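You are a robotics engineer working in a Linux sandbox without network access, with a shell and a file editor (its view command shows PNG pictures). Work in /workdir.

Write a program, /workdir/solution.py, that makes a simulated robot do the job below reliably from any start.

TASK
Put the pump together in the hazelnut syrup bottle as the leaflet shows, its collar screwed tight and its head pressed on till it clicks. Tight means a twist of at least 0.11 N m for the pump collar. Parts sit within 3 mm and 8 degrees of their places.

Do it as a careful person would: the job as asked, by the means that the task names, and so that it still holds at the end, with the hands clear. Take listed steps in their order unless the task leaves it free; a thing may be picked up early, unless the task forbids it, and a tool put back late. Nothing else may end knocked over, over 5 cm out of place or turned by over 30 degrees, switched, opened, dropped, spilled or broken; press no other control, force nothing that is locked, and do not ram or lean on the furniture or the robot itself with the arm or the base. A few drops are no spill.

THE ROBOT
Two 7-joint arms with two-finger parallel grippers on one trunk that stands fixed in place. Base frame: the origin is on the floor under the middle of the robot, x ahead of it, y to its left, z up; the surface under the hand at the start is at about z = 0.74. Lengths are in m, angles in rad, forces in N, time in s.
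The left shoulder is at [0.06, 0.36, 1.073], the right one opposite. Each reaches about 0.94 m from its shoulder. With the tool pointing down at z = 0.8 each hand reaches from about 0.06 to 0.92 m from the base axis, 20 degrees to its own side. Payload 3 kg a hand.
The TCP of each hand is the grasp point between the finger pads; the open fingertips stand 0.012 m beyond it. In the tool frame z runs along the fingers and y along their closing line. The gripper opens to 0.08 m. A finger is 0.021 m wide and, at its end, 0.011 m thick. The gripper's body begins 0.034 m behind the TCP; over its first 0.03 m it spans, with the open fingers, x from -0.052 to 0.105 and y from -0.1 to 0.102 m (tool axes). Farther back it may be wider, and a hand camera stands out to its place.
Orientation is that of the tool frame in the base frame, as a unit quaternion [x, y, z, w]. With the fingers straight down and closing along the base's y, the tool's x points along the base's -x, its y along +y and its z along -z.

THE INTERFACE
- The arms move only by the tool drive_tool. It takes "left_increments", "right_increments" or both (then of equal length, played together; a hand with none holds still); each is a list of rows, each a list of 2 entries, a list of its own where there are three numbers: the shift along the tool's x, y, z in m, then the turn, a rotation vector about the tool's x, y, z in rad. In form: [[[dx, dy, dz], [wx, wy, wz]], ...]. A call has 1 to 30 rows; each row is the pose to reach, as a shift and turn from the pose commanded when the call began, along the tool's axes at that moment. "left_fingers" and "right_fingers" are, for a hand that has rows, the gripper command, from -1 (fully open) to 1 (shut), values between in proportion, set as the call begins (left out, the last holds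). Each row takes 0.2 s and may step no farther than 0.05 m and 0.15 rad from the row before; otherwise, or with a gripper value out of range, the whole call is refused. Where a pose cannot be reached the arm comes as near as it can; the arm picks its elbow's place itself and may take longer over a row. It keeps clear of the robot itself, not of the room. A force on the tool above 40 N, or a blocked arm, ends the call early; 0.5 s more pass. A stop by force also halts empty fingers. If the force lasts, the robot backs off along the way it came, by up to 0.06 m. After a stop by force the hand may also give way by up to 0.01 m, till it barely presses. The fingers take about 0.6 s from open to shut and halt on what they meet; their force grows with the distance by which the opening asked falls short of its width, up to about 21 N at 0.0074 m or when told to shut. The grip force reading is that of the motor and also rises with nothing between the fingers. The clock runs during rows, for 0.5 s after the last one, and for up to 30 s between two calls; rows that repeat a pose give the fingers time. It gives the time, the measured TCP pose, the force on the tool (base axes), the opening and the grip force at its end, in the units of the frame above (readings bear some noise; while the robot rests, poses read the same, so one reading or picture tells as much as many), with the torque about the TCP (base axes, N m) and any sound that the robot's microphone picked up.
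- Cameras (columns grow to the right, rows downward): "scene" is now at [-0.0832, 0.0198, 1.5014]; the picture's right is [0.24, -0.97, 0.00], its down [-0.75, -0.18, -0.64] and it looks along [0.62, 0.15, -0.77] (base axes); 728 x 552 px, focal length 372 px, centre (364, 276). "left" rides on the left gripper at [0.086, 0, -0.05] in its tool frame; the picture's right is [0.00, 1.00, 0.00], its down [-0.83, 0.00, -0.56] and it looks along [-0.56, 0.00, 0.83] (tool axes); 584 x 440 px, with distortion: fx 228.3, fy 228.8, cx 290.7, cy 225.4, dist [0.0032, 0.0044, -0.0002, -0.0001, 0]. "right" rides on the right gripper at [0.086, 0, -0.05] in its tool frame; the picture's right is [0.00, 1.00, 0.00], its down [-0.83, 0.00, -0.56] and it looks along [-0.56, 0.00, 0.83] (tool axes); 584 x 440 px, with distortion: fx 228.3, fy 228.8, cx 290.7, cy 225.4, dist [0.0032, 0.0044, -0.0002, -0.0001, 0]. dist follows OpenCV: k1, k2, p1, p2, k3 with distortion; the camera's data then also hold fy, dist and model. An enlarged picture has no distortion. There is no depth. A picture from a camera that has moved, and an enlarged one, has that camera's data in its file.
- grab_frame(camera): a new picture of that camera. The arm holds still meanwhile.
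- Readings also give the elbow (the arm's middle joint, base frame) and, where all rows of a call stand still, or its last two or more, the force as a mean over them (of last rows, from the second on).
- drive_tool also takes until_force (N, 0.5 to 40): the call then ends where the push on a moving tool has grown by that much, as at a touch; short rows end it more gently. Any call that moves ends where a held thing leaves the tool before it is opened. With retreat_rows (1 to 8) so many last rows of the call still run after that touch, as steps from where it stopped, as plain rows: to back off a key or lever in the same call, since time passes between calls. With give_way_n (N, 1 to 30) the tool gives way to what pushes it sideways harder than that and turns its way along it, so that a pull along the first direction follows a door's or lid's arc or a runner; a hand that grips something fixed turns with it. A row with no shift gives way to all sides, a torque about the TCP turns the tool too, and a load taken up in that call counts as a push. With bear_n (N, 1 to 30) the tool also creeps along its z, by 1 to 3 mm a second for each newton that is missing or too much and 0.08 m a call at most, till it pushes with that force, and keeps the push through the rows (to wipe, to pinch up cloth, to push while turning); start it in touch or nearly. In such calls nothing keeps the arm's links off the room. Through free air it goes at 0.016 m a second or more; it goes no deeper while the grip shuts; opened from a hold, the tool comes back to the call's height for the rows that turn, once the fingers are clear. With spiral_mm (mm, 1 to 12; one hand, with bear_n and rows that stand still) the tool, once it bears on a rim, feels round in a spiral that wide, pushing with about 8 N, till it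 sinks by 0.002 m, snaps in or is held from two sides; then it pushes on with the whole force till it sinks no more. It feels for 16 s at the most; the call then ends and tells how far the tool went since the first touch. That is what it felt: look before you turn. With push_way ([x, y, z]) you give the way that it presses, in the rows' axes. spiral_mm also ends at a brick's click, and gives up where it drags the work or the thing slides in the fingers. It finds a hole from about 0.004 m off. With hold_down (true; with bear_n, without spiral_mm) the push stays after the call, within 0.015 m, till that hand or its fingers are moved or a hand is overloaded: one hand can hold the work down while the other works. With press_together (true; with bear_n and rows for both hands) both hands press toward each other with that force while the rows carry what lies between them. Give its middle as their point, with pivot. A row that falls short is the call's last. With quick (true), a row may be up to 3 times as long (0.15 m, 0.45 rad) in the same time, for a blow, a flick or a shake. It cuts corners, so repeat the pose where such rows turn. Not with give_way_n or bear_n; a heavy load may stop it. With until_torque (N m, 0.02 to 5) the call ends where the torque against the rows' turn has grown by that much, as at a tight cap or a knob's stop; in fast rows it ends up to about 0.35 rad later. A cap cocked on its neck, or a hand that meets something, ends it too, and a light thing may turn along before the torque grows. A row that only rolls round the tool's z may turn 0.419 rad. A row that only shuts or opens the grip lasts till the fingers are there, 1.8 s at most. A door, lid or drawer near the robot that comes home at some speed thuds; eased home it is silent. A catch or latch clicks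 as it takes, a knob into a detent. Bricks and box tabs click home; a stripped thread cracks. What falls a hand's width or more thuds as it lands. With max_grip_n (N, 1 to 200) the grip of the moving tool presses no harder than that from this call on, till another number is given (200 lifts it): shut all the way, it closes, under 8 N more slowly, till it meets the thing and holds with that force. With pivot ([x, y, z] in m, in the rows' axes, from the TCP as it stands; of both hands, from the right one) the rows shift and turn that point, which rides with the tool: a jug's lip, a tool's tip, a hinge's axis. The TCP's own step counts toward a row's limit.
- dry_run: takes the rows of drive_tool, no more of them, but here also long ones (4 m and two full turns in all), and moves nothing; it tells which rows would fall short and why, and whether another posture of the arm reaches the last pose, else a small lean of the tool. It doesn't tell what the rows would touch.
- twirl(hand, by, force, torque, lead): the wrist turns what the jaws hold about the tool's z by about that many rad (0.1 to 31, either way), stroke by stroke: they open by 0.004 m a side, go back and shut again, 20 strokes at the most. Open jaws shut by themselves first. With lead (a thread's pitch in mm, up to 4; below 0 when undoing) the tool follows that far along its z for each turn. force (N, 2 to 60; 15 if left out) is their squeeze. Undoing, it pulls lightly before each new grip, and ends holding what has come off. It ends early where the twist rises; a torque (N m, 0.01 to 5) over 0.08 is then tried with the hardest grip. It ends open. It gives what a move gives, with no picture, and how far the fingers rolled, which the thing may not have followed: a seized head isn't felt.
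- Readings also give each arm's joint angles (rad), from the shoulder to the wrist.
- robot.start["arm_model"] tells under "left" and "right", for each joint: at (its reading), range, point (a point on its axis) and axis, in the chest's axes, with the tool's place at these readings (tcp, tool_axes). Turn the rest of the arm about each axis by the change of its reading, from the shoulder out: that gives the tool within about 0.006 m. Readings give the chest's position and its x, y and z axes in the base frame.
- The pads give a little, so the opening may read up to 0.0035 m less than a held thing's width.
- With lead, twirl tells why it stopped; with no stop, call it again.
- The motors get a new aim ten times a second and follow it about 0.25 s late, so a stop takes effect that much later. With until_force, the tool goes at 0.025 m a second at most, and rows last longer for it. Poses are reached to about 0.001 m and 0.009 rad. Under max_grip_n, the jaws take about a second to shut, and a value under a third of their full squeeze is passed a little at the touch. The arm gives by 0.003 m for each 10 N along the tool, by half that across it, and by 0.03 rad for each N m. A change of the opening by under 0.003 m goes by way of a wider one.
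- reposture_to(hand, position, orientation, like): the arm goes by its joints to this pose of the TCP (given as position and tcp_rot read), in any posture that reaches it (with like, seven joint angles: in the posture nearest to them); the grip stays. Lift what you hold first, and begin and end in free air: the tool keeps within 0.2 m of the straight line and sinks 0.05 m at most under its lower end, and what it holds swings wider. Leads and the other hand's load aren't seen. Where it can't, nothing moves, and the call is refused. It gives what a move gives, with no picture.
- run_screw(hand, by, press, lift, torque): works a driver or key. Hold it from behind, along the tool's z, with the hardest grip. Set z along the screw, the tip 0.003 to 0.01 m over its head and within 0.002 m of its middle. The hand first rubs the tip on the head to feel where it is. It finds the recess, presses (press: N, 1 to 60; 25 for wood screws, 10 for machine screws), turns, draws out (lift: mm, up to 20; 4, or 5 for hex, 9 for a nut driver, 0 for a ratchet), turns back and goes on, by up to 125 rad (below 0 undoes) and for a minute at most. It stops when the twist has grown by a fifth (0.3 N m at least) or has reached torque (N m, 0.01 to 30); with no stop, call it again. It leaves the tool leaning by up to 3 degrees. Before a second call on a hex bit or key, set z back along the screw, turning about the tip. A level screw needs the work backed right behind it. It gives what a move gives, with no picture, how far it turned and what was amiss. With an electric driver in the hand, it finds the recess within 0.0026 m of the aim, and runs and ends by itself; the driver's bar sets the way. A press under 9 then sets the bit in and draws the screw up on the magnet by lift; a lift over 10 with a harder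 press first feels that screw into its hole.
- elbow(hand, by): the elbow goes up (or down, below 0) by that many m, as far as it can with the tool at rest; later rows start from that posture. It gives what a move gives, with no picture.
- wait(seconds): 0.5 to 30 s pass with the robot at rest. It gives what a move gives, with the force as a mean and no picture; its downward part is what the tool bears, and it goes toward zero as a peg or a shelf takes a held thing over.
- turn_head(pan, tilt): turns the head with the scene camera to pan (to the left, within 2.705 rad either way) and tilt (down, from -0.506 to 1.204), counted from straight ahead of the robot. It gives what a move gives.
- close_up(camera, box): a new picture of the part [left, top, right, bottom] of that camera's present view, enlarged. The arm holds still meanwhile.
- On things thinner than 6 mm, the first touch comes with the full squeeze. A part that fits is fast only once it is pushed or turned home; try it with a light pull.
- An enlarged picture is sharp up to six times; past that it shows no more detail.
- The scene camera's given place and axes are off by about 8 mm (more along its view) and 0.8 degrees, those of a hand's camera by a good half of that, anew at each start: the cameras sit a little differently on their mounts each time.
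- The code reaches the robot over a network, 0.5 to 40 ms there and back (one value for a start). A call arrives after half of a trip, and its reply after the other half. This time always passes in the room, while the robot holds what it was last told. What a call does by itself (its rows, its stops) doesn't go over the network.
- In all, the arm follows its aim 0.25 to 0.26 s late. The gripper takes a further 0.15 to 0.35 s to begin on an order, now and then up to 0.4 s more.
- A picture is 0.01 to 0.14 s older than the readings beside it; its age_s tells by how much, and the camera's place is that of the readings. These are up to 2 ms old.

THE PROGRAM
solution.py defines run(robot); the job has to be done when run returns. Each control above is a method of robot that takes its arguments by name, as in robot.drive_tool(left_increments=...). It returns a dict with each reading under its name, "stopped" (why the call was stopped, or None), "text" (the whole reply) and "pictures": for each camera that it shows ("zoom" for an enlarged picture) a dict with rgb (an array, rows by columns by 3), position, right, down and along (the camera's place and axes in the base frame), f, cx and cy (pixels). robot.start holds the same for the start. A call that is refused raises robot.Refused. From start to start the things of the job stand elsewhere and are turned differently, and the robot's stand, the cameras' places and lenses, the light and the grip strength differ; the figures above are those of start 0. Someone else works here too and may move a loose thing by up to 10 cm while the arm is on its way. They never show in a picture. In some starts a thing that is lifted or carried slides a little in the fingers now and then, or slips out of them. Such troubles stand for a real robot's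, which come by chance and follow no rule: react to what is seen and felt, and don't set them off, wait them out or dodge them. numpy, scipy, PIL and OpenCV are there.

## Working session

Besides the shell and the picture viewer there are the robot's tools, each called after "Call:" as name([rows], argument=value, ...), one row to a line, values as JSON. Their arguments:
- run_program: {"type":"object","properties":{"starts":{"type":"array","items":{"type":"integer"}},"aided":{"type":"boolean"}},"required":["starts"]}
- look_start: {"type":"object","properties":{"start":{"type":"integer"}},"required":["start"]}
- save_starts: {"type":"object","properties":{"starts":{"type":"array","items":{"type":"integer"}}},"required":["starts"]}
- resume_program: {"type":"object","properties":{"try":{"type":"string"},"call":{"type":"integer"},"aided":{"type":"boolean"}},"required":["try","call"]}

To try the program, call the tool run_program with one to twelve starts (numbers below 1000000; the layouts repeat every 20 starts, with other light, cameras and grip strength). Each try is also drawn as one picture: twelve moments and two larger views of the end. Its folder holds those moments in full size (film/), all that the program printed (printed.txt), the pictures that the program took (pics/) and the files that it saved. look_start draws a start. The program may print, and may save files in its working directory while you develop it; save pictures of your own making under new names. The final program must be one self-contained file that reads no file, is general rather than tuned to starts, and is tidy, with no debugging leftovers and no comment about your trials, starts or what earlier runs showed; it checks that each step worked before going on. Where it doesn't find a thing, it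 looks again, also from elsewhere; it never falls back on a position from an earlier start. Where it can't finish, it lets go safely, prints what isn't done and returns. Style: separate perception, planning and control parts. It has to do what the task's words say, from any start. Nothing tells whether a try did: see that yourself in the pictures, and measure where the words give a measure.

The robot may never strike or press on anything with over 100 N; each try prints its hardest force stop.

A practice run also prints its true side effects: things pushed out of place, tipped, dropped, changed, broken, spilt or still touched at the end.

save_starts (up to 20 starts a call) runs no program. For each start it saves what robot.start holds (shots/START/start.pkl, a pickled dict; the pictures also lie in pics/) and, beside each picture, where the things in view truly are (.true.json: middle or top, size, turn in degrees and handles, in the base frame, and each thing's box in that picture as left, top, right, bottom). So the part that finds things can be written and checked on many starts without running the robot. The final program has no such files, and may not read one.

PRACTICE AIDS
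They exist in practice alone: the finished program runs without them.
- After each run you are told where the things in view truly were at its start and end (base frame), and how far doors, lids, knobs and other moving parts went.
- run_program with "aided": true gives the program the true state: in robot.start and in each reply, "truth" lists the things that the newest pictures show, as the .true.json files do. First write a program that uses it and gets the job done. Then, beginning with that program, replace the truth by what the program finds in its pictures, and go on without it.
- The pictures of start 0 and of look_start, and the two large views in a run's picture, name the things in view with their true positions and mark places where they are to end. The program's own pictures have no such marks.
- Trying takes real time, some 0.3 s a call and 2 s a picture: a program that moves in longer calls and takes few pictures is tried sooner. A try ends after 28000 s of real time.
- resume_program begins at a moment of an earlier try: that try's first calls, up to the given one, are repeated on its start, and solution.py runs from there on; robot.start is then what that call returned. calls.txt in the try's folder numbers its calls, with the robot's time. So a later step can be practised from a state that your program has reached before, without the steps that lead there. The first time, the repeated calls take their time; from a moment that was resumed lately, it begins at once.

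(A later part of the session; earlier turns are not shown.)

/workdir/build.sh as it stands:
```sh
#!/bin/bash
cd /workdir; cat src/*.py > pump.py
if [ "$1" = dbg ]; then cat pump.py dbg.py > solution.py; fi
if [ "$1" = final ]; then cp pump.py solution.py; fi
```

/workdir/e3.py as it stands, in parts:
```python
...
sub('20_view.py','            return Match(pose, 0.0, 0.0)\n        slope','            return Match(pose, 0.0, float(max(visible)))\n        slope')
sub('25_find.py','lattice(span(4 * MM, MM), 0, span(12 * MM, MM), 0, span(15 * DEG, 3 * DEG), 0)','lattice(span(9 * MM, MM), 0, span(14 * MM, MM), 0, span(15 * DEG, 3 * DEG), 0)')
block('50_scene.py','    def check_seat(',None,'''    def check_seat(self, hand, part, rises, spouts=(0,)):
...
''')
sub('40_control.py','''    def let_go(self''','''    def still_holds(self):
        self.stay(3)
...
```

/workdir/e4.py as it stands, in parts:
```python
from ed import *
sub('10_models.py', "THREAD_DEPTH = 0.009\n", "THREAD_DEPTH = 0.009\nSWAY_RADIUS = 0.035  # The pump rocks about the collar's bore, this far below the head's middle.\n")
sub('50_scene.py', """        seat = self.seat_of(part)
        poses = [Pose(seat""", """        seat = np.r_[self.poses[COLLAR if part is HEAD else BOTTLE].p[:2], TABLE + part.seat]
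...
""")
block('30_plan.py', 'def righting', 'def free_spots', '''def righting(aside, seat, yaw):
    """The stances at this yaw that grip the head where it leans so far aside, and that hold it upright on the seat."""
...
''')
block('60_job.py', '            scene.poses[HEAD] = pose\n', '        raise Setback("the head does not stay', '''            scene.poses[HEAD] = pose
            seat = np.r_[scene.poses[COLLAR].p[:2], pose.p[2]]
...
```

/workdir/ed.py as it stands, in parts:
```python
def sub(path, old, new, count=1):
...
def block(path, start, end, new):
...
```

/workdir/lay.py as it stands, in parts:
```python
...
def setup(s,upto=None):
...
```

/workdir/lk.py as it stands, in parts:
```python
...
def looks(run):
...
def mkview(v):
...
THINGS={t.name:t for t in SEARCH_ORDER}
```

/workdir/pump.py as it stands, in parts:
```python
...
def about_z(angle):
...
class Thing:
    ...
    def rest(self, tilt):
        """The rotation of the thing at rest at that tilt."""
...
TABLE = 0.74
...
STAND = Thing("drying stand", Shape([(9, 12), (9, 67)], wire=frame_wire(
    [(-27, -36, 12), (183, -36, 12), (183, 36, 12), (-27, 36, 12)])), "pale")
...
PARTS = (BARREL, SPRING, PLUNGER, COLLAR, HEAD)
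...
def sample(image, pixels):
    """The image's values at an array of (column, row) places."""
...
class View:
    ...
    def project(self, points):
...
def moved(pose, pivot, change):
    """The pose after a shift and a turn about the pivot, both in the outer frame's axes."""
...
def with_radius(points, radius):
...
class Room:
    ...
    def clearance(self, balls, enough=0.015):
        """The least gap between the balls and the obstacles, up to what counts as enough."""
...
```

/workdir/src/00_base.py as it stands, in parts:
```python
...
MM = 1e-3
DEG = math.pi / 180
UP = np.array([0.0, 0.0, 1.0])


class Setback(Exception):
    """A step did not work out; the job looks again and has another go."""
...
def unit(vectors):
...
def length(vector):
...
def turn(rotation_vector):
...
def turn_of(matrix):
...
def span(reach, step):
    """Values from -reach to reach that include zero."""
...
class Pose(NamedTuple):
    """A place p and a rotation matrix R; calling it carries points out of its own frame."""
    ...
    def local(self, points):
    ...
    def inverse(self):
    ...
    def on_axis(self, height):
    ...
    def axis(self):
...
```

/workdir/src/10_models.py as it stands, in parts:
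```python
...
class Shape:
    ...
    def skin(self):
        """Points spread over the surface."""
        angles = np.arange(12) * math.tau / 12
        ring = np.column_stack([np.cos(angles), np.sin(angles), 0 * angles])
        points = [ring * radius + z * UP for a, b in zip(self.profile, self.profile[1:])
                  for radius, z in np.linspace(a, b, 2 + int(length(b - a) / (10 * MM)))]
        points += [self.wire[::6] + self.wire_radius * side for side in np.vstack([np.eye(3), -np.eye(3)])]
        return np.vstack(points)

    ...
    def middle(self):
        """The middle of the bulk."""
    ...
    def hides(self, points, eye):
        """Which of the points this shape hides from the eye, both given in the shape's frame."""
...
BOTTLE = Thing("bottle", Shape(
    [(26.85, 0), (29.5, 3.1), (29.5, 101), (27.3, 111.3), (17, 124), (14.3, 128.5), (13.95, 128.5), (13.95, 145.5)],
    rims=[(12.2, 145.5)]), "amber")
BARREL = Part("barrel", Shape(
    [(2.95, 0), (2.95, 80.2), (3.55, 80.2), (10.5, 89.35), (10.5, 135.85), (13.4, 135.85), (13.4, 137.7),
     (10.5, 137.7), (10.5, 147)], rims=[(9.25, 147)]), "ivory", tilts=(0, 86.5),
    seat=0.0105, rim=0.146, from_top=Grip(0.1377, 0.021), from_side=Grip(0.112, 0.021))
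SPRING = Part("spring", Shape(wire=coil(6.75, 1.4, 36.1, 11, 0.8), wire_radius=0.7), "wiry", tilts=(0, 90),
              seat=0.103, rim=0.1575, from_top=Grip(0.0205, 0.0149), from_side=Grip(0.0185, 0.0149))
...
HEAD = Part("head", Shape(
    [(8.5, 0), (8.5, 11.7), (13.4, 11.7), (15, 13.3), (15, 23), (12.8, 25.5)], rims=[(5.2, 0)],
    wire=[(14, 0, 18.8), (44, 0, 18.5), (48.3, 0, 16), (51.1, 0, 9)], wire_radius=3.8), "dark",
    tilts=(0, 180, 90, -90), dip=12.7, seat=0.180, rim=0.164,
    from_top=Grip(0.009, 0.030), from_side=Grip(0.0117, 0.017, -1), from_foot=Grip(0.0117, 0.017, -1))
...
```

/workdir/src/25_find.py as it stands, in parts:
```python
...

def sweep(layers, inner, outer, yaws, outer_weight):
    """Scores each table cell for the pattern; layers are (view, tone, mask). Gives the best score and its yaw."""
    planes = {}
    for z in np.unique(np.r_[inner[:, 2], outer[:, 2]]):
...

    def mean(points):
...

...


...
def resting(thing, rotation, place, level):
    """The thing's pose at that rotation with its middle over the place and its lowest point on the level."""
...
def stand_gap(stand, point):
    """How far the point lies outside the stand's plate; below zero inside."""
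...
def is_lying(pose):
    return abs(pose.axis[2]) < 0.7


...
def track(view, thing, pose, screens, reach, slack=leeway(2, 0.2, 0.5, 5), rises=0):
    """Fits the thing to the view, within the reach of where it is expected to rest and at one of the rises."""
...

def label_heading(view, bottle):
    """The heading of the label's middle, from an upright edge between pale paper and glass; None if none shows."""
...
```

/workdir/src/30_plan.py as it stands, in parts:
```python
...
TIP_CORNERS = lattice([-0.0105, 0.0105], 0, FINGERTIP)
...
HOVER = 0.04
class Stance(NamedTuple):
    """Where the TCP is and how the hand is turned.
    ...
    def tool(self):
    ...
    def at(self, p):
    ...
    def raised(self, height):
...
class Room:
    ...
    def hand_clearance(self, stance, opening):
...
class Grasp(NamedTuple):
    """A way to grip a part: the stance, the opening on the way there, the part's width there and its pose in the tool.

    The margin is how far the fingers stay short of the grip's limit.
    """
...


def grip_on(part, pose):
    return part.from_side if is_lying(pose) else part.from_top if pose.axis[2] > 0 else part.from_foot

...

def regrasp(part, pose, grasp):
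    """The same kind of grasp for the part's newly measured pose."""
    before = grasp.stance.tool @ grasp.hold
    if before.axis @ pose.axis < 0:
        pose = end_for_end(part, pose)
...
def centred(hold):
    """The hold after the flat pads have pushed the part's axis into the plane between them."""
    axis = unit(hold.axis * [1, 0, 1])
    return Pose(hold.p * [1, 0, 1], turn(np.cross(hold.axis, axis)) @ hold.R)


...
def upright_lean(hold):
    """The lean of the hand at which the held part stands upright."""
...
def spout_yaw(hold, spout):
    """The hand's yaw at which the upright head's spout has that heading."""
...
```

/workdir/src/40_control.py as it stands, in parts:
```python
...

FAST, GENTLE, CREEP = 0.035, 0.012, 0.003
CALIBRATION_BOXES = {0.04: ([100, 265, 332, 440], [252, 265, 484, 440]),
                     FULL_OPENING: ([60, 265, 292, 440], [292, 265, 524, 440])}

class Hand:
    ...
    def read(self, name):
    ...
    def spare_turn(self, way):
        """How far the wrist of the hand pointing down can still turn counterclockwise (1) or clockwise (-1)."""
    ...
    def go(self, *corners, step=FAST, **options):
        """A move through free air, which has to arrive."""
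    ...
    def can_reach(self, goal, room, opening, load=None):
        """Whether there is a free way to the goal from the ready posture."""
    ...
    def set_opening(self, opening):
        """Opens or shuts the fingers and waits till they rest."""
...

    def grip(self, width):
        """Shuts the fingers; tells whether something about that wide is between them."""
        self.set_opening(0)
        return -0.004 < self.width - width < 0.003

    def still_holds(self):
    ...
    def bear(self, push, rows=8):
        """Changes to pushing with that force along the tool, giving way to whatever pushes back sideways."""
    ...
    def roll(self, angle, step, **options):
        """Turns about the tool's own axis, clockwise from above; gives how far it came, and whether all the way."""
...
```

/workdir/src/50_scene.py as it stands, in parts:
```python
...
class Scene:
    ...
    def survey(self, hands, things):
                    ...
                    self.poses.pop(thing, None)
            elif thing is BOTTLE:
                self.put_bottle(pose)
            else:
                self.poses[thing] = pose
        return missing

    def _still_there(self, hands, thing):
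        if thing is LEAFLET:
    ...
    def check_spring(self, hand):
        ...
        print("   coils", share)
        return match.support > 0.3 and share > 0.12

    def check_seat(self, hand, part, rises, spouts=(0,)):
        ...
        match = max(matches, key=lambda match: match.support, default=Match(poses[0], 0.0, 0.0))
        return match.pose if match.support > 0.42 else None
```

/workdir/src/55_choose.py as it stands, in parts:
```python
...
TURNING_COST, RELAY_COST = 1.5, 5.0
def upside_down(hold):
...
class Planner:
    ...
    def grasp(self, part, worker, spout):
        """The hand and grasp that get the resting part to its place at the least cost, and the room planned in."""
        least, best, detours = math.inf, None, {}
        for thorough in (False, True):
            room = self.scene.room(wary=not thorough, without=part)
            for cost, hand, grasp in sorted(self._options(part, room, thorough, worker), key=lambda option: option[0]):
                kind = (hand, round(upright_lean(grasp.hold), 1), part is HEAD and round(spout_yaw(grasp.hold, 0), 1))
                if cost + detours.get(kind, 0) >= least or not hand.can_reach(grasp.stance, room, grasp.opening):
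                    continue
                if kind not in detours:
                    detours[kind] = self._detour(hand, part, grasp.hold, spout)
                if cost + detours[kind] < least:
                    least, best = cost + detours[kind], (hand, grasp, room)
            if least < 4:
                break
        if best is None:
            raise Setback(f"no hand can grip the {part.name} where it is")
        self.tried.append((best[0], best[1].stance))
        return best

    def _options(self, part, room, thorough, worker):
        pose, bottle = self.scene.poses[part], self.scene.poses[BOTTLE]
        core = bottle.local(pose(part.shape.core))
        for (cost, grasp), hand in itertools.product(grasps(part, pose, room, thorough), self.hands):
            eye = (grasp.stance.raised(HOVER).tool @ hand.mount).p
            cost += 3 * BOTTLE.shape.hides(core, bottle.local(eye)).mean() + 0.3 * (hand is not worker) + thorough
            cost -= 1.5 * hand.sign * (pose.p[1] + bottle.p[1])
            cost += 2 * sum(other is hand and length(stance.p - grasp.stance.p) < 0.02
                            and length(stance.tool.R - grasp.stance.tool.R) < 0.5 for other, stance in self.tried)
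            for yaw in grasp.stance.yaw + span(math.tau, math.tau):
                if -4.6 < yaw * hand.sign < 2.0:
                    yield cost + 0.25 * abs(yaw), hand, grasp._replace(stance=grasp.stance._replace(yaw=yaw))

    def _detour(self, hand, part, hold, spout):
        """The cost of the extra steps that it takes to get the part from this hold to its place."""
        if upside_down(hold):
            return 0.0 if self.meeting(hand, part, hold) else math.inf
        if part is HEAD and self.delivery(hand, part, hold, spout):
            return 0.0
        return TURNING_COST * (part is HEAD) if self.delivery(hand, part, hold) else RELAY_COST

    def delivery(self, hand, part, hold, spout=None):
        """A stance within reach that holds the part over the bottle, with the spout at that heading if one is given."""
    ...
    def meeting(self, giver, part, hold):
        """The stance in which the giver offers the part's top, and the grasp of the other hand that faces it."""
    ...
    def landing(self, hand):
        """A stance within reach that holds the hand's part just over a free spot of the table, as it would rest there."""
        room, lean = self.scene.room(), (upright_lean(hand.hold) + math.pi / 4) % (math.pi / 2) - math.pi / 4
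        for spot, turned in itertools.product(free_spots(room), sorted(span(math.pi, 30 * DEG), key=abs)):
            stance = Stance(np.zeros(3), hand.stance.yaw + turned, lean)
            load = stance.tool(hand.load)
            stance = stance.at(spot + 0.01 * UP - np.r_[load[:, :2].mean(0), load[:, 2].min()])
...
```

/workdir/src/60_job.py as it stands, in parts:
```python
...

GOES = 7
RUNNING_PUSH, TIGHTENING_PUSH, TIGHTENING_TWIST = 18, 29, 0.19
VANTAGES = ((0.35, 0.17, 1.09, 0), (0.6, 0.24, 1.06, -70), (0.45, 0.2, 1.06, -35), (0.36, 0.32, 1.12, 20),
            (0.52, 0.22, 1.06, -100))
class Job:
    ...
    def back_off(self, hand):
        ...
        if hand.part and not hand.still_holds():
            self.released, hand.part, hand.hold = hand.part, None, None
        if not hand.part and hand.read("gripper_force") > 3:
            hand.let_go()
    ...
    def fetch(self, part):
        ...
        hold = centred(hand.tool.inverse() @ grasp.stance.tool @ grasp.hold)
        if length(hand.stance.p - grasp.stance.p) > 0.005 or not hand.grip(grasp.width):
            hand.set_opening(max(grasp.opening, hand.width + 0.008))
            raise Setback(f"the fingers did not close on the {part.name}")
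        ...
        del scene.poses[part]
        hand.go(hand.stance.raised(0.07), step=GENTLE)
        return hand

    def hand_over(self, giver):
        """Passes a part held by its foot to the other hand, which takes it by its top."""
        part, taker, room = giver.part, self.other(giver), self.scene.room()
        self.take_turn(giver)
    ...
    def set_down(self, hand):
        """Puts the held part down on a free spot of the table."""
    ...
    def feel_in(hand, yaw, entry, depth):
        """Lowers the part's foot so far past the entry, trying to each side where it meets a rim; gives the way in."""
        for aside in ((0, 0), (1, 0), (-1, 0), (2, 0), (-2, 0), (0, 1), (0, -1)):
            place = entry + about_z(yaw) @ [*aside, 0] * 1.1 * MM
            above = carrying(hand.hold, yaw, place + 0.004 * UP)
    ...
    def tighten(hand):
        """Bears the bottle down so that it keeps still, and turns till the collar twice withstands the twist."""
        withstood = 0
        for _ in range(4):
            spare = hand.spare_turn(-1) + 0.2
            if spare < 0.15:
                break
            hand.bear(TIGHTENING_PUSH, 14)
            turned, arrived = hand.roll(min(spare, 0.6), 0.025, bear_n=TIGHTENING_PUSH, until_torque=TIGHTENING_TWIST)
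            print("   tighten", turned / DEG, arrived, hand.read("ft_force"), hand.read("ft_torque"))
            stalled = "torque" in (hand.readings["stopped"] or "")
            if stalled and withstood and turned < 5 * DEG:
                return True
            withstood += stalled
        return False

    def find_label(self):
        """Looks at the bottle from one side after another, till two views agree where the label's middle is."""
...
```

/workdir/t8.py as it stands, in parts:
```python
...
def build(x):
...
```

```bash
cd /workdir; cat > e5.py <<'EOF'
from ed import *
# grasps that only serve to move a part
block('30_plan.py', '    The margin is how far the fingers stay short', 'def grip_on', '''    The margin is how far the fingers stay short of the grip's limit; a grasp without one only serves to move the part.
    """
    stance: Stance
    opening: float
    width: float
    hold: Pose
    margin: float = 0.0

    @property
    def makeshift(self):
        return self.margin is None


''')
sub('30_plan.py', '''def regrasp(part, pose, grasp):
    """The same kind of grasp for the part's newly measured pose."""
    before = grasp.stance.tool @ grasp.hold
''', '''def makeshift_grasps(part, pose, room):
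    """Yields each free way to grip a lying part askew or off its grip, with its cost."""
    skin, heights = pose(part.shape.skin), part.shape.middle[2] + span(0.3 * part.shape.height, 0.015)
    for height, yaw, lean in itertools.product(heights, span(math.pi, 15 * DEG)[1:], span(40 * DEG, 20 * DEG)):
        stance = Stance(pose.on_axis(height), yaw, lean)
        stance = stance.raised(skin[:, 2].min() + 1.5 * MM - stance.tool(TIP_CORNERS)[:, 2].min())
        x, y, _ = stance.tool.local(skin).T
        y = y[np.abs(x) < 0.016]
        stance, width = stance.at(stance.tool((0, (y.min() + y.max()) / 2, 0))), float(np.ptp(y))
        if 0 < height < part.shape.height and width < 0.06 and room.hand_clearance(stance, width + 0.012) > 0.002:
            cost = 2 * abs(lean) + 40 * width + 60 * abs(height - part.shape.middle[2])
            yield cost, Grasp(stance, width + 0.012, width, stance.tool.inverse() @ pose, None)


def regrasp(part, pose, grasp):
    """The same kind of grasp for the part's newly measured pose."""
    before = grasp.stance.tool @ grasp.hold
    if grasp.makeshift:
        return grasp._replace(stance=grasp.stance.at(grasp.stance.p + pose(part.shape.middle) - before(part.shape.middle)))
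''')
sub('30_plan.py', '''    axis = unit(hold.axis * [1, 0, 1])
    return Pose(hold.p * [1, 0, 1], turn(np.cross(hold.axis, axis)) @ hold.R)
''', '''    swing = turn_of(Rotation.align_vectors([hold.axis * [1, 0, 1]], [hold.axis])[0].as_matrix())
    held = moved(hold, np.zeros(3), np.r_[0, 0, 0, swing])
    return hold if abs(hold.axis[1]) > 0.8 else Pose(held.p * [1, 0, 1], held.R)
''')
sub('30_plan.py', '''    swing = turn_of(Rotation.align_vectors([hold.axis * [1, 0, 1]], [hold.axis])[0].as_matrix())
    held = moved(hold, np.zeros(3), np.r_[0, 0, 0, swing])
    return hold if abs(hold.axis[1]) > 0.8 else Pose(held.p * [1, 0, 1], held.R)
''', '''    if abs(hold.axis[1]) > 0.8:
        return hold
    swing = turn(unit(np.cross(hold.axis, hold.axis * [1, 0, 1])) * math.asin(abs(hold.axis[1])))
    return Pose(swing @ hold.p * [1, 0, 1], swing @ hold.R)
''')
sub('30_plan.py', '''"""The hold after the flat pads have pushed the part's axis into the plane between them."""''',
 '''"""The hold after the flat pads have pushed the part's axis into the plane between them, unless they meet its ends."""''')
block('55_choose.py', '        least, best, detours', '    def delivery', '''        least, best, detours = math.inf, None, {}
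        pose, searches = self.scene.poses[part], [partial(grasps, thorough=False), partial(grasps, thorough=True)]
        for effort, search in enumerate(searches + [makeshift_grasps] * is_lying(pose)):
            if least < (math.inf, 4, math.inf)[effort] and best:
                break
            room = self.scene.room(wary=not effort, without=part)
            options = self._options(part, search(part, pose, room), worker)
            for cost, hand, grasp in sorted(options, key=lambda option: option[0]):
                kind = (hand, round(upright_lean(grasp.hold), 1), part is HEAD and round(spout_yaw(grasp.hold, 0), 1))
                if cost + effort + detours.get(kind, 0) >= least or not hand.can_reach(grasp.stance, room, grasp.opening):
                    continue
                if kind not in detours:
                    detours[kind] = RELAY_COST if grasp.makeshift else self._detour(hand, part, grasp.hold, spout)
                if cost + effort + detours[kind] < least:
                    least, best = cost + effort + detours[kind], (hand, grasp, room)
        if best is None:
            raise Setback(f"no hand can grip the {part.name} where it is")
        self.tried.append((best[0], best[1].stance))
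        return best

    def _options(self, part, candidates, worker):
        """Yields the candidate grasps for each hand and winding of its wrist, with what speaks against them added."""
        pose, bottle = self.scene.poses[part], self.scene.poses[BOTTLE]
        core = bottle.local(pose(part.shape.core))
        for (cost, grasp), hand in itertools.product(candidates, self.hands):
            eye = (grasp.stance.raised(HOVER).tool @ hand.mount).p
            cost += 3 * BOTTLE.shape.hides(core, bottle.local(eye)).mean() + 0.3 * (hand is not worker)
            cost -= 1.5 * hand.sign * (pose.p[1] + bottle.p[1])
            cost += 2 * sum(other is hand and length(stance.p - grasp.stance.p) < 0.02
                            and length(stance.tool.R - grasp.stance.tool.R) < 0.5 for other, stance in self.tried)
            for yaw in grasp.stance.yaw + span(math.tau, math.tau):
                if -4.6 < yaw * hand.sign < 2.0:
                    yield cost + 0.25 * abs(yaw), hand, grasp._replace(stance=grasp.stance._replace(yaw=yaw))

    def _detour(self, hand, part, hold, spout):
        """The cost of the extra steps that it takes to get the part from this hold to its place."""
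        if upside_down(hold):
            return 0.0 if self.meeting(hand, part, hold) else math.inf
        if part is HEAD and self.delivery(hand, part, hold, spout):
            return 0.0
        return TURNING_COST * (part is HEAD) if self.delivery(hand, part, hold) else RELAY_COST

''')
sub('55_choose.py', '''        for effort, search in enumerate(searches + [makeshift_grasps] * is_lying(pose)):
            if least < (math.inf, 4, math.inf)[effort] and best:
                break
''', '''        for effort, search in enumerate(searches + [makeshift_grasps] * is_lying(pose)):
''')
sub('55_choose.py', '''(hand, grasp, room)
        if best is None:''', '''(hand, grasp, room)
            if least < (math.inf if effort else 4):
                break
        if best is None:''')
sub('55_choose.py', '''        room, lean = self.scene.room(), (upright_lean(hand.hold) + math.pi / 4) % (math.pi / 2) - math.pi / 4
''', '''        room, lean = self.scene.room(), (upright_lean(hand.hold) + math.pi / 4) % (math.pi / 2) - math.pi / 4
        if abs(hand.hold.axis[1]) > 0.8:
            lean = hand.stance.lean
''')
sub('60_job.py', '''        if length(hand.stance.p - grasp.stance.p) > 0.005 or not hand.grip(grasp.width):
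''', '''        leeway = grasp.width - 0.003 if grasp.makeshift else 0.004
        if length(hand.stance.p - grasp.stance.p) > 0.005 or not hand.grip(grasp.width, leeway):
''')
sub('60_job.py', 'leeway = grasp.width - 0.003 if grasp.makeshift else 0.004\n        if length(hand.stance.p - grasp.stance.p) > 0.005 or not hand.grip(grasp.width, leeway)', 'slack = grasp.width - 0.002 if grasp.makeshift else PAD_SLACK\n        if length(hand.stance.p - grasp.stance.p) > 0.005 or not hand.grip(grasp.width, slack)')
sub('60_job.py', '''        hand.go(hand.stance.raised(0.07), step=GENTLE)
        return hand
''', '''        hand.go(hand.stance.raised(0.07), step=GENTLE)
        if grasp.makeshift:
            self.set_down(hand)
            raise Setback(f"the {part.name} had to be moved to a free spot first")
        return hand
''')
sub('40_control.py', '''    def grip(self, width):
        """Shuts the fingers; tells whether something about that wide is between them."""
        self.set_opening(0)
        return -0.004 < self.width - width < 0.003
''', '''    def grip(self, width, slack=PAD_SLACK):
        """Shuts the fingers; tells whether something that wide, or narrower by up to the slack, is between them."""
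        self.set_opening(0)
        return -slack < self.width - width < 0.003
''')
sub('40_control.py', 'FAST, GENTLE, CREEP = 0.035, 0.012, 0.003\n', 'FAST, GENTLE, CREEP = 0.035, 0.012, 0.003\nPAD_SLACK = 0.004\n')
# a part that slipped can be in the bottle only if the hand was over it
sub('60_job.py', '''            self.released, hand.part, hand.hold = hand.part, None, None
''', '''            over_bottle = length((hand.foot - self.scene.mouth)[:2]) < 0.012
            self.released, hand.part, hand.hold = hand.part if over_bottle else None, None, None
''')
sub('50_scene.py', 'return match.support > 0.3 and share > 0.12', 'return match.support > 0.3 and share > 0.35')
sub('50_scene.py', '''        return match.pose if match.support > 0.42 else None
''', '''        return match.pose if match.support > 0.42 and (part is not BARREL or shows_bore(view, match.pose)) else None
''')
sub('25_find.py', '''def label_heading(''', '''def shows_bore(view, barrel):
    """Whether the barrel's mouth is darker than its rim, which tells it from the clear neck of the empty bottle."""
    rim, bore = (np.log(sample(view.smooth, view.project(barrel(radius * RING + BARREL.shape.height * UP))) + 4)
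                 for radius in (9.9 * MM, 3 * MM))
    return np.median(rim) - np.median(bore) > 0.4


def label_heading(''')
sub('00_base.py', 'UP = np.array([0.0, 0.0, 1.0])\n', 'UP = np.array([0.0, 0.0, 1.0])\nRING = np.array([(math.cos(angle), math.sin(angle), 0) for angle in np.arange(12) * math.tau / 12])\n')
sub('10_models.py', '''        angles = np.arange(12) * math.tau / 12
        ring = np.column_stack([np.cos(angles), np.sin(angles), 0 * angles])
        points = [ring * radius''', '''        points = [RING * radius''')
block('25_find.py', '    angles = np.arange(12) * math.tau / 12\n', 'def sweep', '''    if thing is BOTTLE:
        return np.vstack([0.018 * RING[::3] + z * UP for z in (0.01, 0.05, 0.095, 0.115)]), 0.05 * RING
    inner, outer = (0.004, 0.024) if thing is SPRING else (0.007, 0.032)
    return inner * RING[::2] + 0.014 * UP, outer * RING + 0.014 * UP


''')
sub('60_job.py', '''        for aside in ((0, 0), (1, 0), (-1, 0), (2, 0), (-2, 0), (0, 1), (0, -1)):
''', '''        for aside in SIDE_STEPS:
''')
sub('60_job.py', 'GOES = 7\n', '''GOES = 7
SIDE_STEPS = ((0, 0), (1, 0), (-1, 0), (0, 1), (0, -1), (2, 0), (-2, 0), (1, 1), (1, -1), (-1, 1), (-1, -1), (0, 2), (0, -2))
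''')
block('60_job.py', '        withstood = 0\n', '    def find_label', '''        withstood = 0
        for _ in range(8):
            angle = min(hand.spare_turn(-1) + 0.2, 0.15 if withstood else 0.3)
            if angle < 0.15:
                break
            hand.bear(TIGHTENING_PUSH, 14)
            turned, arrived = hand.roll(angle, 0.025, bear_n=TIGHTENING_PUSH, until_torque=TIGHTENING_TWIST)
            print("   tighten", turned / DEG, arrived, hand.read("ft_force"), hand.read("ft_torque"))
            stalled = "torque" in (hand.readings["stopped"] or "") or hand.read("ft_torque")[2] > TIGHTENING_TWIST
            if stalled and withstood and (arrived or turned < 5 * DEG):
                return True
            withstood += stalled
        return False

''')
EOF
python3 e5.py && ./build.sh dbg && cat lay.py t16.py; cat > t31.py <<'EOF'
from lk import *
import glob,re
for d in sorted(glob.glob('runs/02[389]_*')):
    run=d[5:]; L=open(d+'/printed.txt').read().split('\n'); out=[]
    try: ls=looks(run)
    except FileNotFoundError: continue
    for i,l in enumerate(L):
        if "confirm_seat ['barrel" in l:
            m=[x for x in L[i:i+4] if 'track barrel' in x]
            if not m: continue
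            n=int(re.search(r'\[(\d+)\]',m[0]).group(1)); best=None
            for kind,k,v,args,T in ls:
                if kind=='track' and k==n and args[0]=='barrel':
                    view=mkview(v); mt=track(view,BARREL,Pose(*args[1]),[(THINGS[a].shape,Pose(*p)) for a,p in args[2]],args[3],*args[4])
                    if best is None or mt.support>best.support: best=mt
            rim,bore=(np.log(sample(view.smooth,view.project(best.pose(r*RING+BARREL.shape.height*UP)))+4) for r in (9.9*MM,3*MM))
            out.append('%s su %.2f c %.2f'%('/86' in m[0] or '/9' in m[0] or '/87' in m[0],best.support,np.median(rim)-np.median(bore)))
    print(run,out)
EOF
python3 t31.py
```

```text
from pump import *
import pickle,sys,time
np.set_printoptions(precision=3,suppress=True,linewidth=200)
LAY=pickle.load(open('/workdir/data/layouts.pkl','rb')); TH={t.name:t for t in SEARCH_ORDER}
class R: Refused=RuntimeError
def setup(s,upto=None):
    poses,spout,ready,start=LAY[s]; r=R(); r.start=start; job=Job(r); sc=job.scene
    sc.poses={TH[k]:Pose(*p) for k,p in poses.items()}
    for h,j in zip(job.hands,ready): h.ready_joints=j
    for part in PARTS:
        if part is upto or upto is None: break
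        sc.poses[part]=Pose(sc.seat_of(part)); sc.fitted.append(part)
    if upto is HEAD: job.spout=spout
    return job,spout
from lay import *
def plan_all(job,spout):
    sc=job.scene; out=[]
    for part in PARTS:
        try:
            h,g,room=job.planner.grasp(part,job.worker,spout if part is HEAD else None); job.worker=h
            d=job.planner._detour(h,part,g.hold,spout)
            out.append('%s %s y%4.0f l%3.0f o%2.0f m%.0f c%2.0f%s'%(part.name[:3],h.side[0],g.stance.yaw/DEG,g.stance.lean/DEG,(g.opening-g.width)*1000,g.margin*1000,room.hand_clearance(g.stance,g.opening)*1000,' +%.1f'%d if d else ''))
        except Setback as e: out.append('NONE '+part.name)
        sc.poses[part]=Pose(sc.seat_of(part)); sc.fitted.append(part)
    return out
if __name__=='__main__':
    for s in range(20+int(sys.argv[1]),40,2):
        t0=time.time(); print(s,' | '.join(plan_all(*setup(s))),'%.0fs'%(time.time()-t0),flush=True)
023_start40 ['False su 0.83 c 1.20']
023_start41 ['False su 0.80 c 1.19']
023_start42 ['False su 0.82 c 1.16']
023_start45 ['False su 0.78 c 1.16']
023_start49 ['False su 0.81 c 1.23']
023_start52 ['False su 0.82 c 1.15']
023_start53 ['False su 0.80 c 1.26']
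023_start54 ['False su 0.81 c 1.14']
023_start55 ['False su 0.79 c 1.14']
023_start56 ['False su 0.81 c 1.21']
023_start58 ['False su 0.75 c 1.08']
023_start59 ['False su 0.85 c 1.25']
028_start61 ['False su 0.86 c 1.20']
028_start65 ['False su 0.79 c 1.13']
028_start67 ['False su 0.74 c 1.15']
028_start69 ['False su 0.81 c 1.23']
028_start74 ['False su 0.81 c 1.15']
028_start77 ['False su 0.85 c 1.29']
029_start60 ['True su 0.53 c 0.12']
029_start62 ['True su 0.51 c 0.07', 'False su 0.77 c 0.93']
029_start63 ['True su 0.64 c 0.22', 'False su 0.79 c 1.08']
029_start64 ['False su 0.84 c 1.08']
029_start66 ['True su 0.45 c 0.06', 'False su 0.78 c 0.96']
029_start68 ['True su 0.54 c 0.07']
029_start72 ['False su 0.80 c 1.12']
029_start73 ['True su 0.56 c 0.34']
```

```bash
cd /workdir; sed -i 's/np.median(rim) - np.median(bore) > 0.4/np.median(rim) - np.median(bore) > 0.6/' src/25_find.py; ./build.sh dbg; cat > t32.py <<'EOF'
from lay import *
rng=np.random.default_rng(int(sys.argv[1])); N=int(sys.argv[2])
for it in range(N):
    s=int(rng.integers(20,40)); part=PARTS[it%5]; job,spout=setup(s,part); sc=job.scene
    tilt=part.tilts[int(rng.integers(len(part.tilts)))] if part is not BARREL else 86.5
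    a,b=sc.poses[part].p,sc.poses[BOTTLE].p
    for _ in range(500):
        p=a+(b-a)*rng.uniform(0,1)+np.r_[rng.normal(0,0.035,2),0]
        pose=resting(part,about_z(rng.uniform(-3.14,3.14))@part.rest(tilt),p,TABLE)
        pts=pose(part.shape.skin); pts[:,2]+=0.0005
        if sc.room(False,part).clearance(with_radius(pts,0))>0.002: break
    else: continue
    sc.poses[part]=pose; t0=time.time()
    d=length((pose(part.shape.middle)-b)[:2])
    try:
        h,g,room=job.planner.grasp(part,job.worker,spout if part is HEAD else None)
        res='makeshift w%.0f'%(g.width*1000) if g.makeshift else 'ok +%.1f'%job.planner._detour(h,part,g.hold,spout)
    except Setback:
        near=sorted((length((q.p-pose(part.shape.middle))[:2]),t.name) for t,q in sc.poses.items() if t is not part and t not in sc.fitted)[:2]
        res='NONE '+str([(round(x,3),n) for x,n in near])+' standgap %.3f'%stand_gap(sc.poses[STAND],pose(part.shape.middle))
    print(s,part.name,tilt,'d %.3f'%d,res,'%.0fs'%(time.time()-t0),flush=True)
EOF
(timeout 560 python3 t32.py 1 60 > o1.txt 2>&1 &) ; timeout 560 python3 t32.py 2 60 > o2.txt 2>&1; cat o1.txt o2.txt | grep -v 'ok +0.0' | sort -k2,3; cat o1.txt o2.txt | wc -l
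```

```text
                                               ~~~~~~~~~~~~~~~~~~~^~~~~~~~~~~~~~~~
                                               ~~~~~~~~~~~~~~~~~~~^~~~~~~~~~~~~~~~
             ~~~~~~~~~~~~~~~~~^^^^^^^^^^^^^^^^^^^^^^^^^^^^^^^^^^^^^^^^^^^^^^^^^
             ~~~~~~~~~~~~~~~~~^^^^^^^^^^^^^^^^^^^^^^^^^^^^^^^^^^^^^^^^^^^^^^^^^
  File "/workdir/pump.py", line 1568, in grasp
  File "/workdir/pump.py", line 1568, in grasp
  File "/workdir/t32.py", line 16, in <module>
  File "/workdir/t32.py", line 16, in <module>
Traceback (most recent call last):
Traceback (most recent call last):
TypeError: can't multiply sequence by non-int of type 'numpy.bool'
TypeError: can't multiply sequence by non-int of type 'numpy.bool'
    for effort, search in enumerate(searches + [makeshift_grasps] * is_lying(pose)):
    for effort, search in enumerate(searches + [makeshift_grasps] * is_lying(pose)):
    h,g,room=job.planner.grasp(part,job.worker,spout if part is HEAD else None)
    h,g,room=job.planner.grasp(part,job.worker,spout if part is HEAD else None)
16
```

```bash
cd /workdir; sed -i 's/    return abs(pose.axis\[2\]) < 0.7/    return bool(abs(pose.axis[2]) < 0.7)/' src/25_find.py; ./build.sh dbg; (timeout 560 python3 t32.py 1 60 > o1.txt 2>&1 &) ; timeout 560 python3 t32.py 2 60 > o2.txt 2>&1; cat o1.txt o2.txt | grep -v 'ok +0.0' | sort -k2,3; cat o1.txt o2.txt | wc -l
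```

```text
23 barrel 86.5 d 0.049 makeshift w49 2s
24 barrel 86.5 d 0.072 makeshift w25 4s
28 barrel 86.5 d 0.045 NONE [(0.045, 'bottle'), (0.178, 'plunger')] standgap 0.044 1s
29 barrel 86.5 d 0.079 NONE [(0.079, 'bottle'), (0.118, 'spring')] standgap 0.029 3s
29 barrel 86.5 d 0.228 makeshift w24 4s
30 barrel 86.5 d 0.166 makeshift w33 7s
31 barrel 86.5 d 0.133 makeshift w9 5s
36 barrel 86.5 d 0.053 NONE [(0.053, 'bottle'), (0.067, 'plunger')] standgap 0.067 3s
36 barrel 86.5 d 0.167 makeshift w38 3s
38 barrel 86.5 d 0.064 NONE [(0.064, 'bottle'), (0.079, 'spring')] standgap 0.085 2s
39 barrel 86.5 d 0.066 makeshift w21 3s
38 collar 0 d 0.052 NONE [(0.052, 'bottle'), (0.303, 'leaflet')] standgap 0.143 4s
22 collar 90 d 0.060 NONE [(0.06, 'bottle'), (0.251, 'leaflet')] standgap 0.156 2s
25 collar 90 d 0.067 NONE [(0.067, 'bottle'), (0.183, 'drying stand')] standgap 0.133 1s
27 collar 90 d 0.073 makeshift w37 2s
33 collar 90 d 0.129 makeshift w43 3s
21 head -90 d 0.051 NONE [(0.051, 'bottle'), (0.26, 'drying stand')] standgap 0.062 1s
21 head -90 d 0.061 NONE [(0.061, 'bottle'), (0.237, 'drying stand')] standgap 0.042 1s
23 head -90 d 0.092 makeshift w32 1s
26 head -90 d 0.093 makeshift w33 3s
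38 head -90 d 0.313 ok +1.5 14s
27 head 180 d 0.046 NONE [(0.046, 'bottle'), (0.236, 'leaflet')] standgap 0.094 4s
37 head 180 d 0.057 NONE [(0.057, 'bottle'), (0.272, 'drying stand')] standgap 0.183 4s
22 head 90 d 0.417 ok +1.5 21s
36 head 90 d 0.080 ok +5.0 8s
27 plunger 0 d 0.039 NONE [(0.039, 'bottle'), (0.156, 'collar')] standgap 0.126 4s
37 plunger 0 d 0.040 NONE [(0.04, 'bottle'), (0.072, 'head')] standgap 0.120 5s
20 plunger 94.3 d 0.055 NONE [(0.055, 'bottle'), (0.117, 'collar')] standgap 0.146 2s
22 plunger 94.3 d 0.079 makeshift w46 3s
22 plunger 94.3 d 0.089 makeshift w37 3s
36 plunger 94.3 d 0.050 makeshift w14 3s
36 plunger 94.3 d 0.052 NONE [(0.052, 'bottle'), (0.104, 'collar')] standgap 0.090 3s
36 plunger 94.3 d 0.107 ok +5.0 12s
21 spring 0 d 0.044 NONE [(0.042, 'head'), (0.044, 'bottle')] standgap 0.055 4s
20 spring 90 d 0.052 NONE [(0.052, 'bottle'), (0.06, 'plunger')] standgap 0.166 3s
21 spring 90 d 0.074 NONE [(0.061, 'head'), (0.074, 'bottle')] standgap 0.034 3s
25 spring 90 d 0.060 NONE [(0.06, 'bottle'), (0.137, 'plunger')] standgap 0.031 3s
29 spring 90 d 0.056 NONE [(0.056, 'bottle'), (0.12, 'head')] standgap 0.105 3s
29 spring 90 d 0.085 makeshift w38 4s
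30 spring 90 d 0.081 makeshift w37 3s
31 spring 90 d 0.075 makeshift w22 4s
36 spring 90 d 0.256 makeshift w37 4s
39 spring 90 d 0.115 makeshift w36 4s
120
```

```bash
cd /workdir; cat > t33.py <<'EOF'
import glob,re,pickle,numpy as np
LAY=None
from lay import *
for d in sorted(glob.glob('runs/0[12]*')):
    try: L=open(d+'/printed.txt').read().split('\n')
    except: continue
    s=int(d.split('start')[1])%20+20; poses=LAY[s][0]
    for i,l in enumerate(L):
        m=re.search(r'the (\w+) (is not where it was|has been moved)',l)
        if m:
            for x in L[i:i+25]:
                k=re.search(r'identify %s .* true \[(.*?)\]'%m.group(1),x)
                if k:
                    p=np.array(eval(k.group(1)))[:2]; p0=poses[m.group(1)][0][:2]
                    print(d,m.group(1),'moved %.3f'%length(p-p0),sorted((round(length(q[0][:2]-p),3),n) for n,q in poses.items() if n!=m.group(1))[:2],'bottle %.3f'%length(poses['bottle'][0][:2]-p)); break
            else: print(d,l[:90])
print(sorted(round(min(length(q[0][:2]-LAY[s][0]['bottle'][0][:2]) for n,q in LAY[s][0].items() if n!='bottle'),3) for s in range(20,40)))
EOF
python3 t33.py; ls -d runs/0[12]* | wc -l
```

```text
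runs/018_start23 bottle moved 0.017 [(0.11, 'head'), (0.141, 'leaflet')] bottle 0.017
runs/018_start23 Could not screw the collar tight yet: the bottle is not where it was
runs/018_start24 Could not put in the spring yet: the bottle has been moved
runs/018_start24 Could not put in the spring yet: the bottle has been moved
runs/018_start24 Could not put in the spring yet: the bottle has been moved
runs/018_start24 Could not put in the spring yet: the bottle has been moved
runs/018_start24 Could not put in the spring yet: the bottle has been moved
runs/018_start24 bottle moved 0.013 [(0.125, 'collar'), (0.156, 'spring')] bottle 0.013
runs/019_start28 Could not screw the collar tight yet: the bottle is not where it was
runs/023_start40 collar moved 0.088 [(0.077, 'plunger'), (0.136, 'bottle')] bottle 0.136
runs/023_start59 head moved 0.064 [(0.144, 'drying stand'), (0.145, 'barrel')] bottle 0.438
runs/028_start67 collar moved 0.096 [(0.003, 'plunger'), (0.088, 'spring')] bottle 0.287
runs/029_start62 collar moved 0.051 [(0.126, 'bottle'), (0.173, 'leaflet')] bottle 0.126
[0.069, 0.076, 0.077, 0.078, 0.086, 0.087, 0.095, 0.106, 0.11, 0.111, 0.117, 0.123, 0.128, 0.128, 0.135, 0.148, 0.153, 0.177, 0.196, 0.198]
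69
```

```bash
cd /workdir; cat > mkdrop.sh <<'EOF'
#!/bin/bash
cd /workdir; ./build.sh dbg; cat drop.py >> solution.py; echo "_CHOICE = $1; _COUNT = $2" >> solution.py
EOF
chmod +x mkdrop.sh; ./mkdrop.sh "['barrel', 'spring', 'plunger', 'collar', 'head']" 3
```

```text
(no output)
```

Call:
run_program(starts=[60,63,66,68,72,73,70,71,75,79], aided=true)

```text
start 60: the program ran to its end; ended at 707 s after 546 calls; force stops 0; side effects: none; picture: runs/030_start60/film.png
truly, at the start (base frame, m): hazelnut syrup bottle middle [0.44, -0.026, 0.812], turned -110.0 degrees; pump barrel middle [0.571, 0.306, 0.825], turned -70.0 degrees; pump spring middle [0.616, -0.034, 0.758], turned 75.0 degrees; pump plunger middle [0.512, 0.003, 0.767], turned -142.0 degrees; pump collar middle [0.439, 0.089, 0.756], turned 132.0 degrees; pump head middle [0.711, 0.25, 0.753], turned 1.0 degrees; drying stand middle [0.597, 0.233, 0.773], turned -70.0 degrees
truly, at the end (base frame, m): hazelnut syrup bottle middle [0.441, -0.024, 0.812], turned -108.0 degrees; pump barrel middle [0.441, -0.024, 0.824], turned -75.0 degrees; pump plunger middle [0.441, -0.024, 0.906], turned -125.0 degrees; pump collar middle [0.441, -0.024, 0.887], turned 133.0 degrees; pump head middle [0.423, -0.018, 0.933], turned -107.0 degrees; blue espresso cup middle [0.49, -0.54, 0.771], turned -85.0 degrees; red espresso cup middle [0.48, -0.65, 0.771], turned -78.0 degrees; bean funnel middle [0.58, 0.78, 0.873], turned -90.0 degrees; worn burr middle [0.51, 0.61, 0.752], turned -70.0 degrees
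                                                                                                                                                                                                                                                                                                                                                                                                                                                                                                                                                                                                                                                                                                                                                                                                                                                                                                                                                                                                                                                                                                                                                                                                                                                                                                                                                                                                                                                                                                                                                                                                                                                                                                                                                                                                                                                                                                                                                                                                                                                                                                                                                                                                                                                                                                                                                                                                                                                                                                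                                                                                                  .

start 63: the program ran to its end; ended at 371 s after 308 calls; force stops 0; side effects: none; picture: runs/030_start63/film.png
truly, at the start (base frame, m): hazelnut syrup bottle middle [0.504, -0.141, 0.812], turned 47.0 degrees; pump barrel middle [0.449, 0.127, 0.825], turned -101.0 degrees; pump spring middle [0.339, -0.033, 0.758], turned 17.0 degrees; pump plunger middle [0.333, -0.139, 0.767], turned 126.0 degrees; pump collar middle [0.531, 0.092, 0.756], turned -128.0 degrees; pump head middle [0.558, -0.013, 0.753], turned 125.0 degrees; pump leaflet middle [0.726, -0.165, 0.873], turned -88.0 degrees; green espresso cup middle [0.455, -0.685, 0.771], turned -110.0 degrees; drying stand middle [0.435, 0.051, 0.773], turned -101.0 degrees
truly, at the end (base frame, m): hazelnut syrup bottle middle [0.504, -0.141, 0.812], turned 47.0 degrees; pump barrel middle [0.505, -0.141, 0.824], turned -109.0 degrees; pump plunger middle [0.417, -0.194, 0.747], turned -97.0 degrees; pump collar middle [0.531, 0.092, 0.756], turned -128.0 degrees; pump head middle [0.558, -0.013, 0.753], turned 125.0 degrees; bean funnel middle [0.43, 0.63, 0.873], turned -90.0 degrees; worn burr middle [0.36, 0.46, 0.752], turned -70.0 degrees; blue espresso cup middle [0.34, -0.69, 0.771], turned -85.0 degrees; green espresso cup middle [0.455, -0.685, 0.771], turned -110.0 degrees; scrap tray middle [0.51, 0.46, 0.754], turned -90.0 degrees
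                                                                                                                                                                                                                                                                                                                                                                                                                                                                                                                                                                                                                                                                                                                                                                                                                                                                                                                                                                                                                                                                                                                                                                                                                                                                                                                                                                                                                                                                                                                                                                                                                                                                                                                                                                                                                                                                                                                                                                                                                                                                                                                                                                                                                                                                                                                                                                                                                                                                                                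                                                                                                  .

start 66: the program ran to its end; ended at 657 s after 508 calls; force stops 0; side effects: none; picture: runs/030_start66/film.png
truly, at the start (base frame, m): hazelnut syrup bottle middle [0.391, -0.079, 0.812], turned 172.0 degrees; pump barrel middle [0.585, 0.034, 0.825], turned -101.0 degrees; pump spring middle [0.311, 0.162, 0.758], turned 168.0 degrees; pump plunger middle [0.476, -0.15, 0.767], turned -31.0 degrees; pump collar middle [0.452, 0.203, 0.756], turned -46.0 degrees; pump head middle [0.299, 0.079, 0.753], turned 178.0 degrees; drying stand middle [0.57, -0.042, 0.773], turned -101.0 degrees; scrap tray middle [0.51, 0.51, 0.754], turned -90.0 degrees; pump leaflet middle [0.782, -0.027, 0.873], turned -92.0 degrees; worn burr middle [0.36, 0.51, 0.752], turned -70.0 degrees; bean funnel middle [0.43, 0.68, 0.873], turned -90.0 degrees
truly, at the end (base frame, m): hazelnut syrup bottle middle [0.39, -0.077, 0.812], turned 174.0 degrees; pump barrel middle [0.39, -0.077, 0.824], turned -97.0 degrees; pump plunger middle [0.39, -0.077, 0.906], turned -34.0 degrees; pump collar middle [0.39, -0.077, 0.887], turned -41.0 degrees; pump head middle [0.392, -0.057, 0.933], turned 173.0 degrees; bean funnel middle [0.43, 0.68, 0.873], turned -90.0 degrees; blue espresso cup middle [0.34, -0.64, 0.771], turned -85.0 degrees; worn burr middle [0.36, 0.51, 0.752], turned -70.0 degrees; green espresso cup middle [0.455, -0.635, 0.771], turned -110.0 degrees; scrap tray middle [0.51, 0.51, 0.754], turned -90.0 degrees; red espresso cup middle [0.33, -0.75, 0.771], turned -78.0 degrees; yellow espresso cup middle [0.445, -0.745, 0.771], turned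 -65.0 degrees
                                                                                                                                                                                                                                                                                                                                                                                                                                                                                                                                                                                                                                                                                                                                                                                                                                                                                                                                                                                                                                                                                                                                                                                                                                                                                                                                                                                                                                                                                                                                                                                                                                                                                                                                                                                                                                                                                                                                                                                                                                                                                                                                                                                                                                                                                                                                                                                                                                                                                 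                                                                                                                 .

start 68: the program ran to its end; ended at 109 s after 98 calls; force stops 0; side effects: none; picture: runs/030_start68/film.png
truly, at the start (base frame, m): hazelnut syrup bottle middle [0.531, -0.113, 0.812], turned -32.0 degrees; pump barrel middle [0.588, 0.153, 0.825], turned -98.0 degrees; pump spring middle [0.624, 0.231, 0.758], turned -178.0 degrees; pump plunger middle [0.41, 0.067, 0.767], turned 11.0 degrees; pump collar middle [0.398, 0.248, 0.756], turned -177.0 degrees; pump head middle [0.422, 0.142, 0.753], turned -40.0 degrees; worn burr middle [0.46, 0.51, 0.752], turned -70.0 degrees; scrap tray middle [0.61, 0.51, 0.754], turned -90.0 degrees; drying stand middle [0.577, 0.075, 0.773], turned -98.0 degrees; bean funnel middle [0.53, 0.68, 0.873], turned -90.0 degrees
truly, at the end (base frame, m): hazelnut syrup bottle middle [0.531, -0.113, 0.812], turned -32.0 degrees; pump barrel middle [0.64, 0.129, 0.755], turned -57.0 degrees; pump spring middle [0.624, 0.231, 0.758], turned -178.0 degrees; pump plunger middle [0.41, 0.067, 0.767], turned 11.0 degrees; pump collar middle [0.398, 0.248, 0.756], turned -177.0 degrees; pump head middle [0.422, 0.142, 0.753], turned -40.0 degrees; bean funnel middle [0.53, 0.68, 0.873], turned -90.0 degrees; blue espresso cup middle [0.44, -0.64, 0.771], turned -85.0 degrees; worn burr middle [0.46, 0.51, 0.752], turned -70.0 degrees; red espresso cup middle [0.43, -0.75, 0.771], turned -78.0 degrees; green espresso cup middle [0.555, -0.635, 0.771], turned -110.0 degrees
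                                                                                                                                                                                                                                                                                                                                                                                                                                                                                                                                                                                                                                                                                                                                                                                                                                                                                                                                                                                                                                                                                                                                                                                                                                                                                                                                                                                                                                                                                                                                                                                                                                                                                                                                                                                                                                                                                                                                                                                                                                                                                                                                                                                                                                                                                                                                                                                                                                                                                                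                                                                                                  .

start 72: the program ran to its end; ended at 616 s after 479 calls; force stops 0; side effects: none; picture: runs/030_start72/film.png
truly, at the start (base frame, m): hazelnut syrup bottle middle [0.495, -0.206, 0.812], turned -6.0 degrees; pump barrel middle [0.616, -0.009, 0.825], turned -79.0 degrees; pump spring middle [0.383, 0.128, 0.758], turned 166.0 degrees; pump plunger middle [0.603, 0.078, 0.767], turned 58.0 degrees; pump collar middle [0.366, -0.085, 0.756], turned -47.0 degrees; pump head middle [0.611, 0.171, 0.753], turned -179.0 degrees; green espresso cup middle [0.505, -0.685, 0.771], turned -110.0 degrees; drying stand middle [0.631, -0.086, 0.773], turned -79.0 degrees; blue espresso cup middle [0.39, -0.69, 0.771], turned -85.0 degrees; pump leaflet middle [0.831, -0.047, 0.873], turned -98.0 degrees; milk portion middle [0.6, -0.735, 0.753], turned -60.0 degrees
truly, at the end (base frame, m): hazelnut syrup bottle middle [0.492, -0.206, 0.812], turned 0.0 degrees; pump barrel middle [0.492, -0.206, 0.824], turned -69.0 degrees; pump plunger middle [0.492, -0.206, 0.906], turned 74.0 degrees; pump collar middle [0.492, -0.206, 0.887], turned -45.0 degrees; pump head middle [0.492, -0.225, 0.933], turned -1.0 degrees; bean funnel middle [0.48, 0.63, 0.873], turned -90.0 degrees; worn burr middle [0.41, 0.46, 0.752], turned -70.0 degrees; blue espresso cup middle [0.39, -0.69, 0.771], turned -85.0 degrees; green espresso cup middle [0.505, -0.685, 0.771], turned -110.0 degrees
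                                                                                                                                                                                                                                                                                                                                                                                                                                                                                                                                                                                                                                                                                                                                                                                                                                                                                                                                                                                                                                                                                                                                                                                                                                                                                                                                                                                                                                                                                                                                                                                                                                                                                                                                                                                                                                                                                                                                                                                                                                                                                                                                                                                                                                                                                                                                                                                                                                                                                                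                                                                                                  .

start 73: the program ran to its end; ended at 145 s after 166 calls; force stops 0; side effects: none; picture: runs/030_start73/film.png
truly, at the start (base frame, m): hazelnut syrup bottle middle [0.375, -0.004, 0.812], turned -174.0 degrees; pump barrel middle [0.486, 0.094, 0.825], turned -88.0 degrees; pump spring middle [0.447, -0.188, 0.758], turned -150.0 degrees; pump plunger middle [0.397, -0.172, 0.767], turned -48.0 degrees; pump collar middle [0.417, 0.184, 0.756], turned 16.0 degrees; pump head middle [0.637, 0.001, 0.753], turned 134.0 degrees; drying stand middle [0.489, 0.016, 0.773], turned -88.0 degrees; worn burr middle [0.41, 0.46, 0.752], turned -70.0 degrees; scrap tray middle [0.56, 0.46, 0.754], turned -90.0 degrees; pump leaflet middle [0.787, 0.012, 0.873], turned -90.0 degrees
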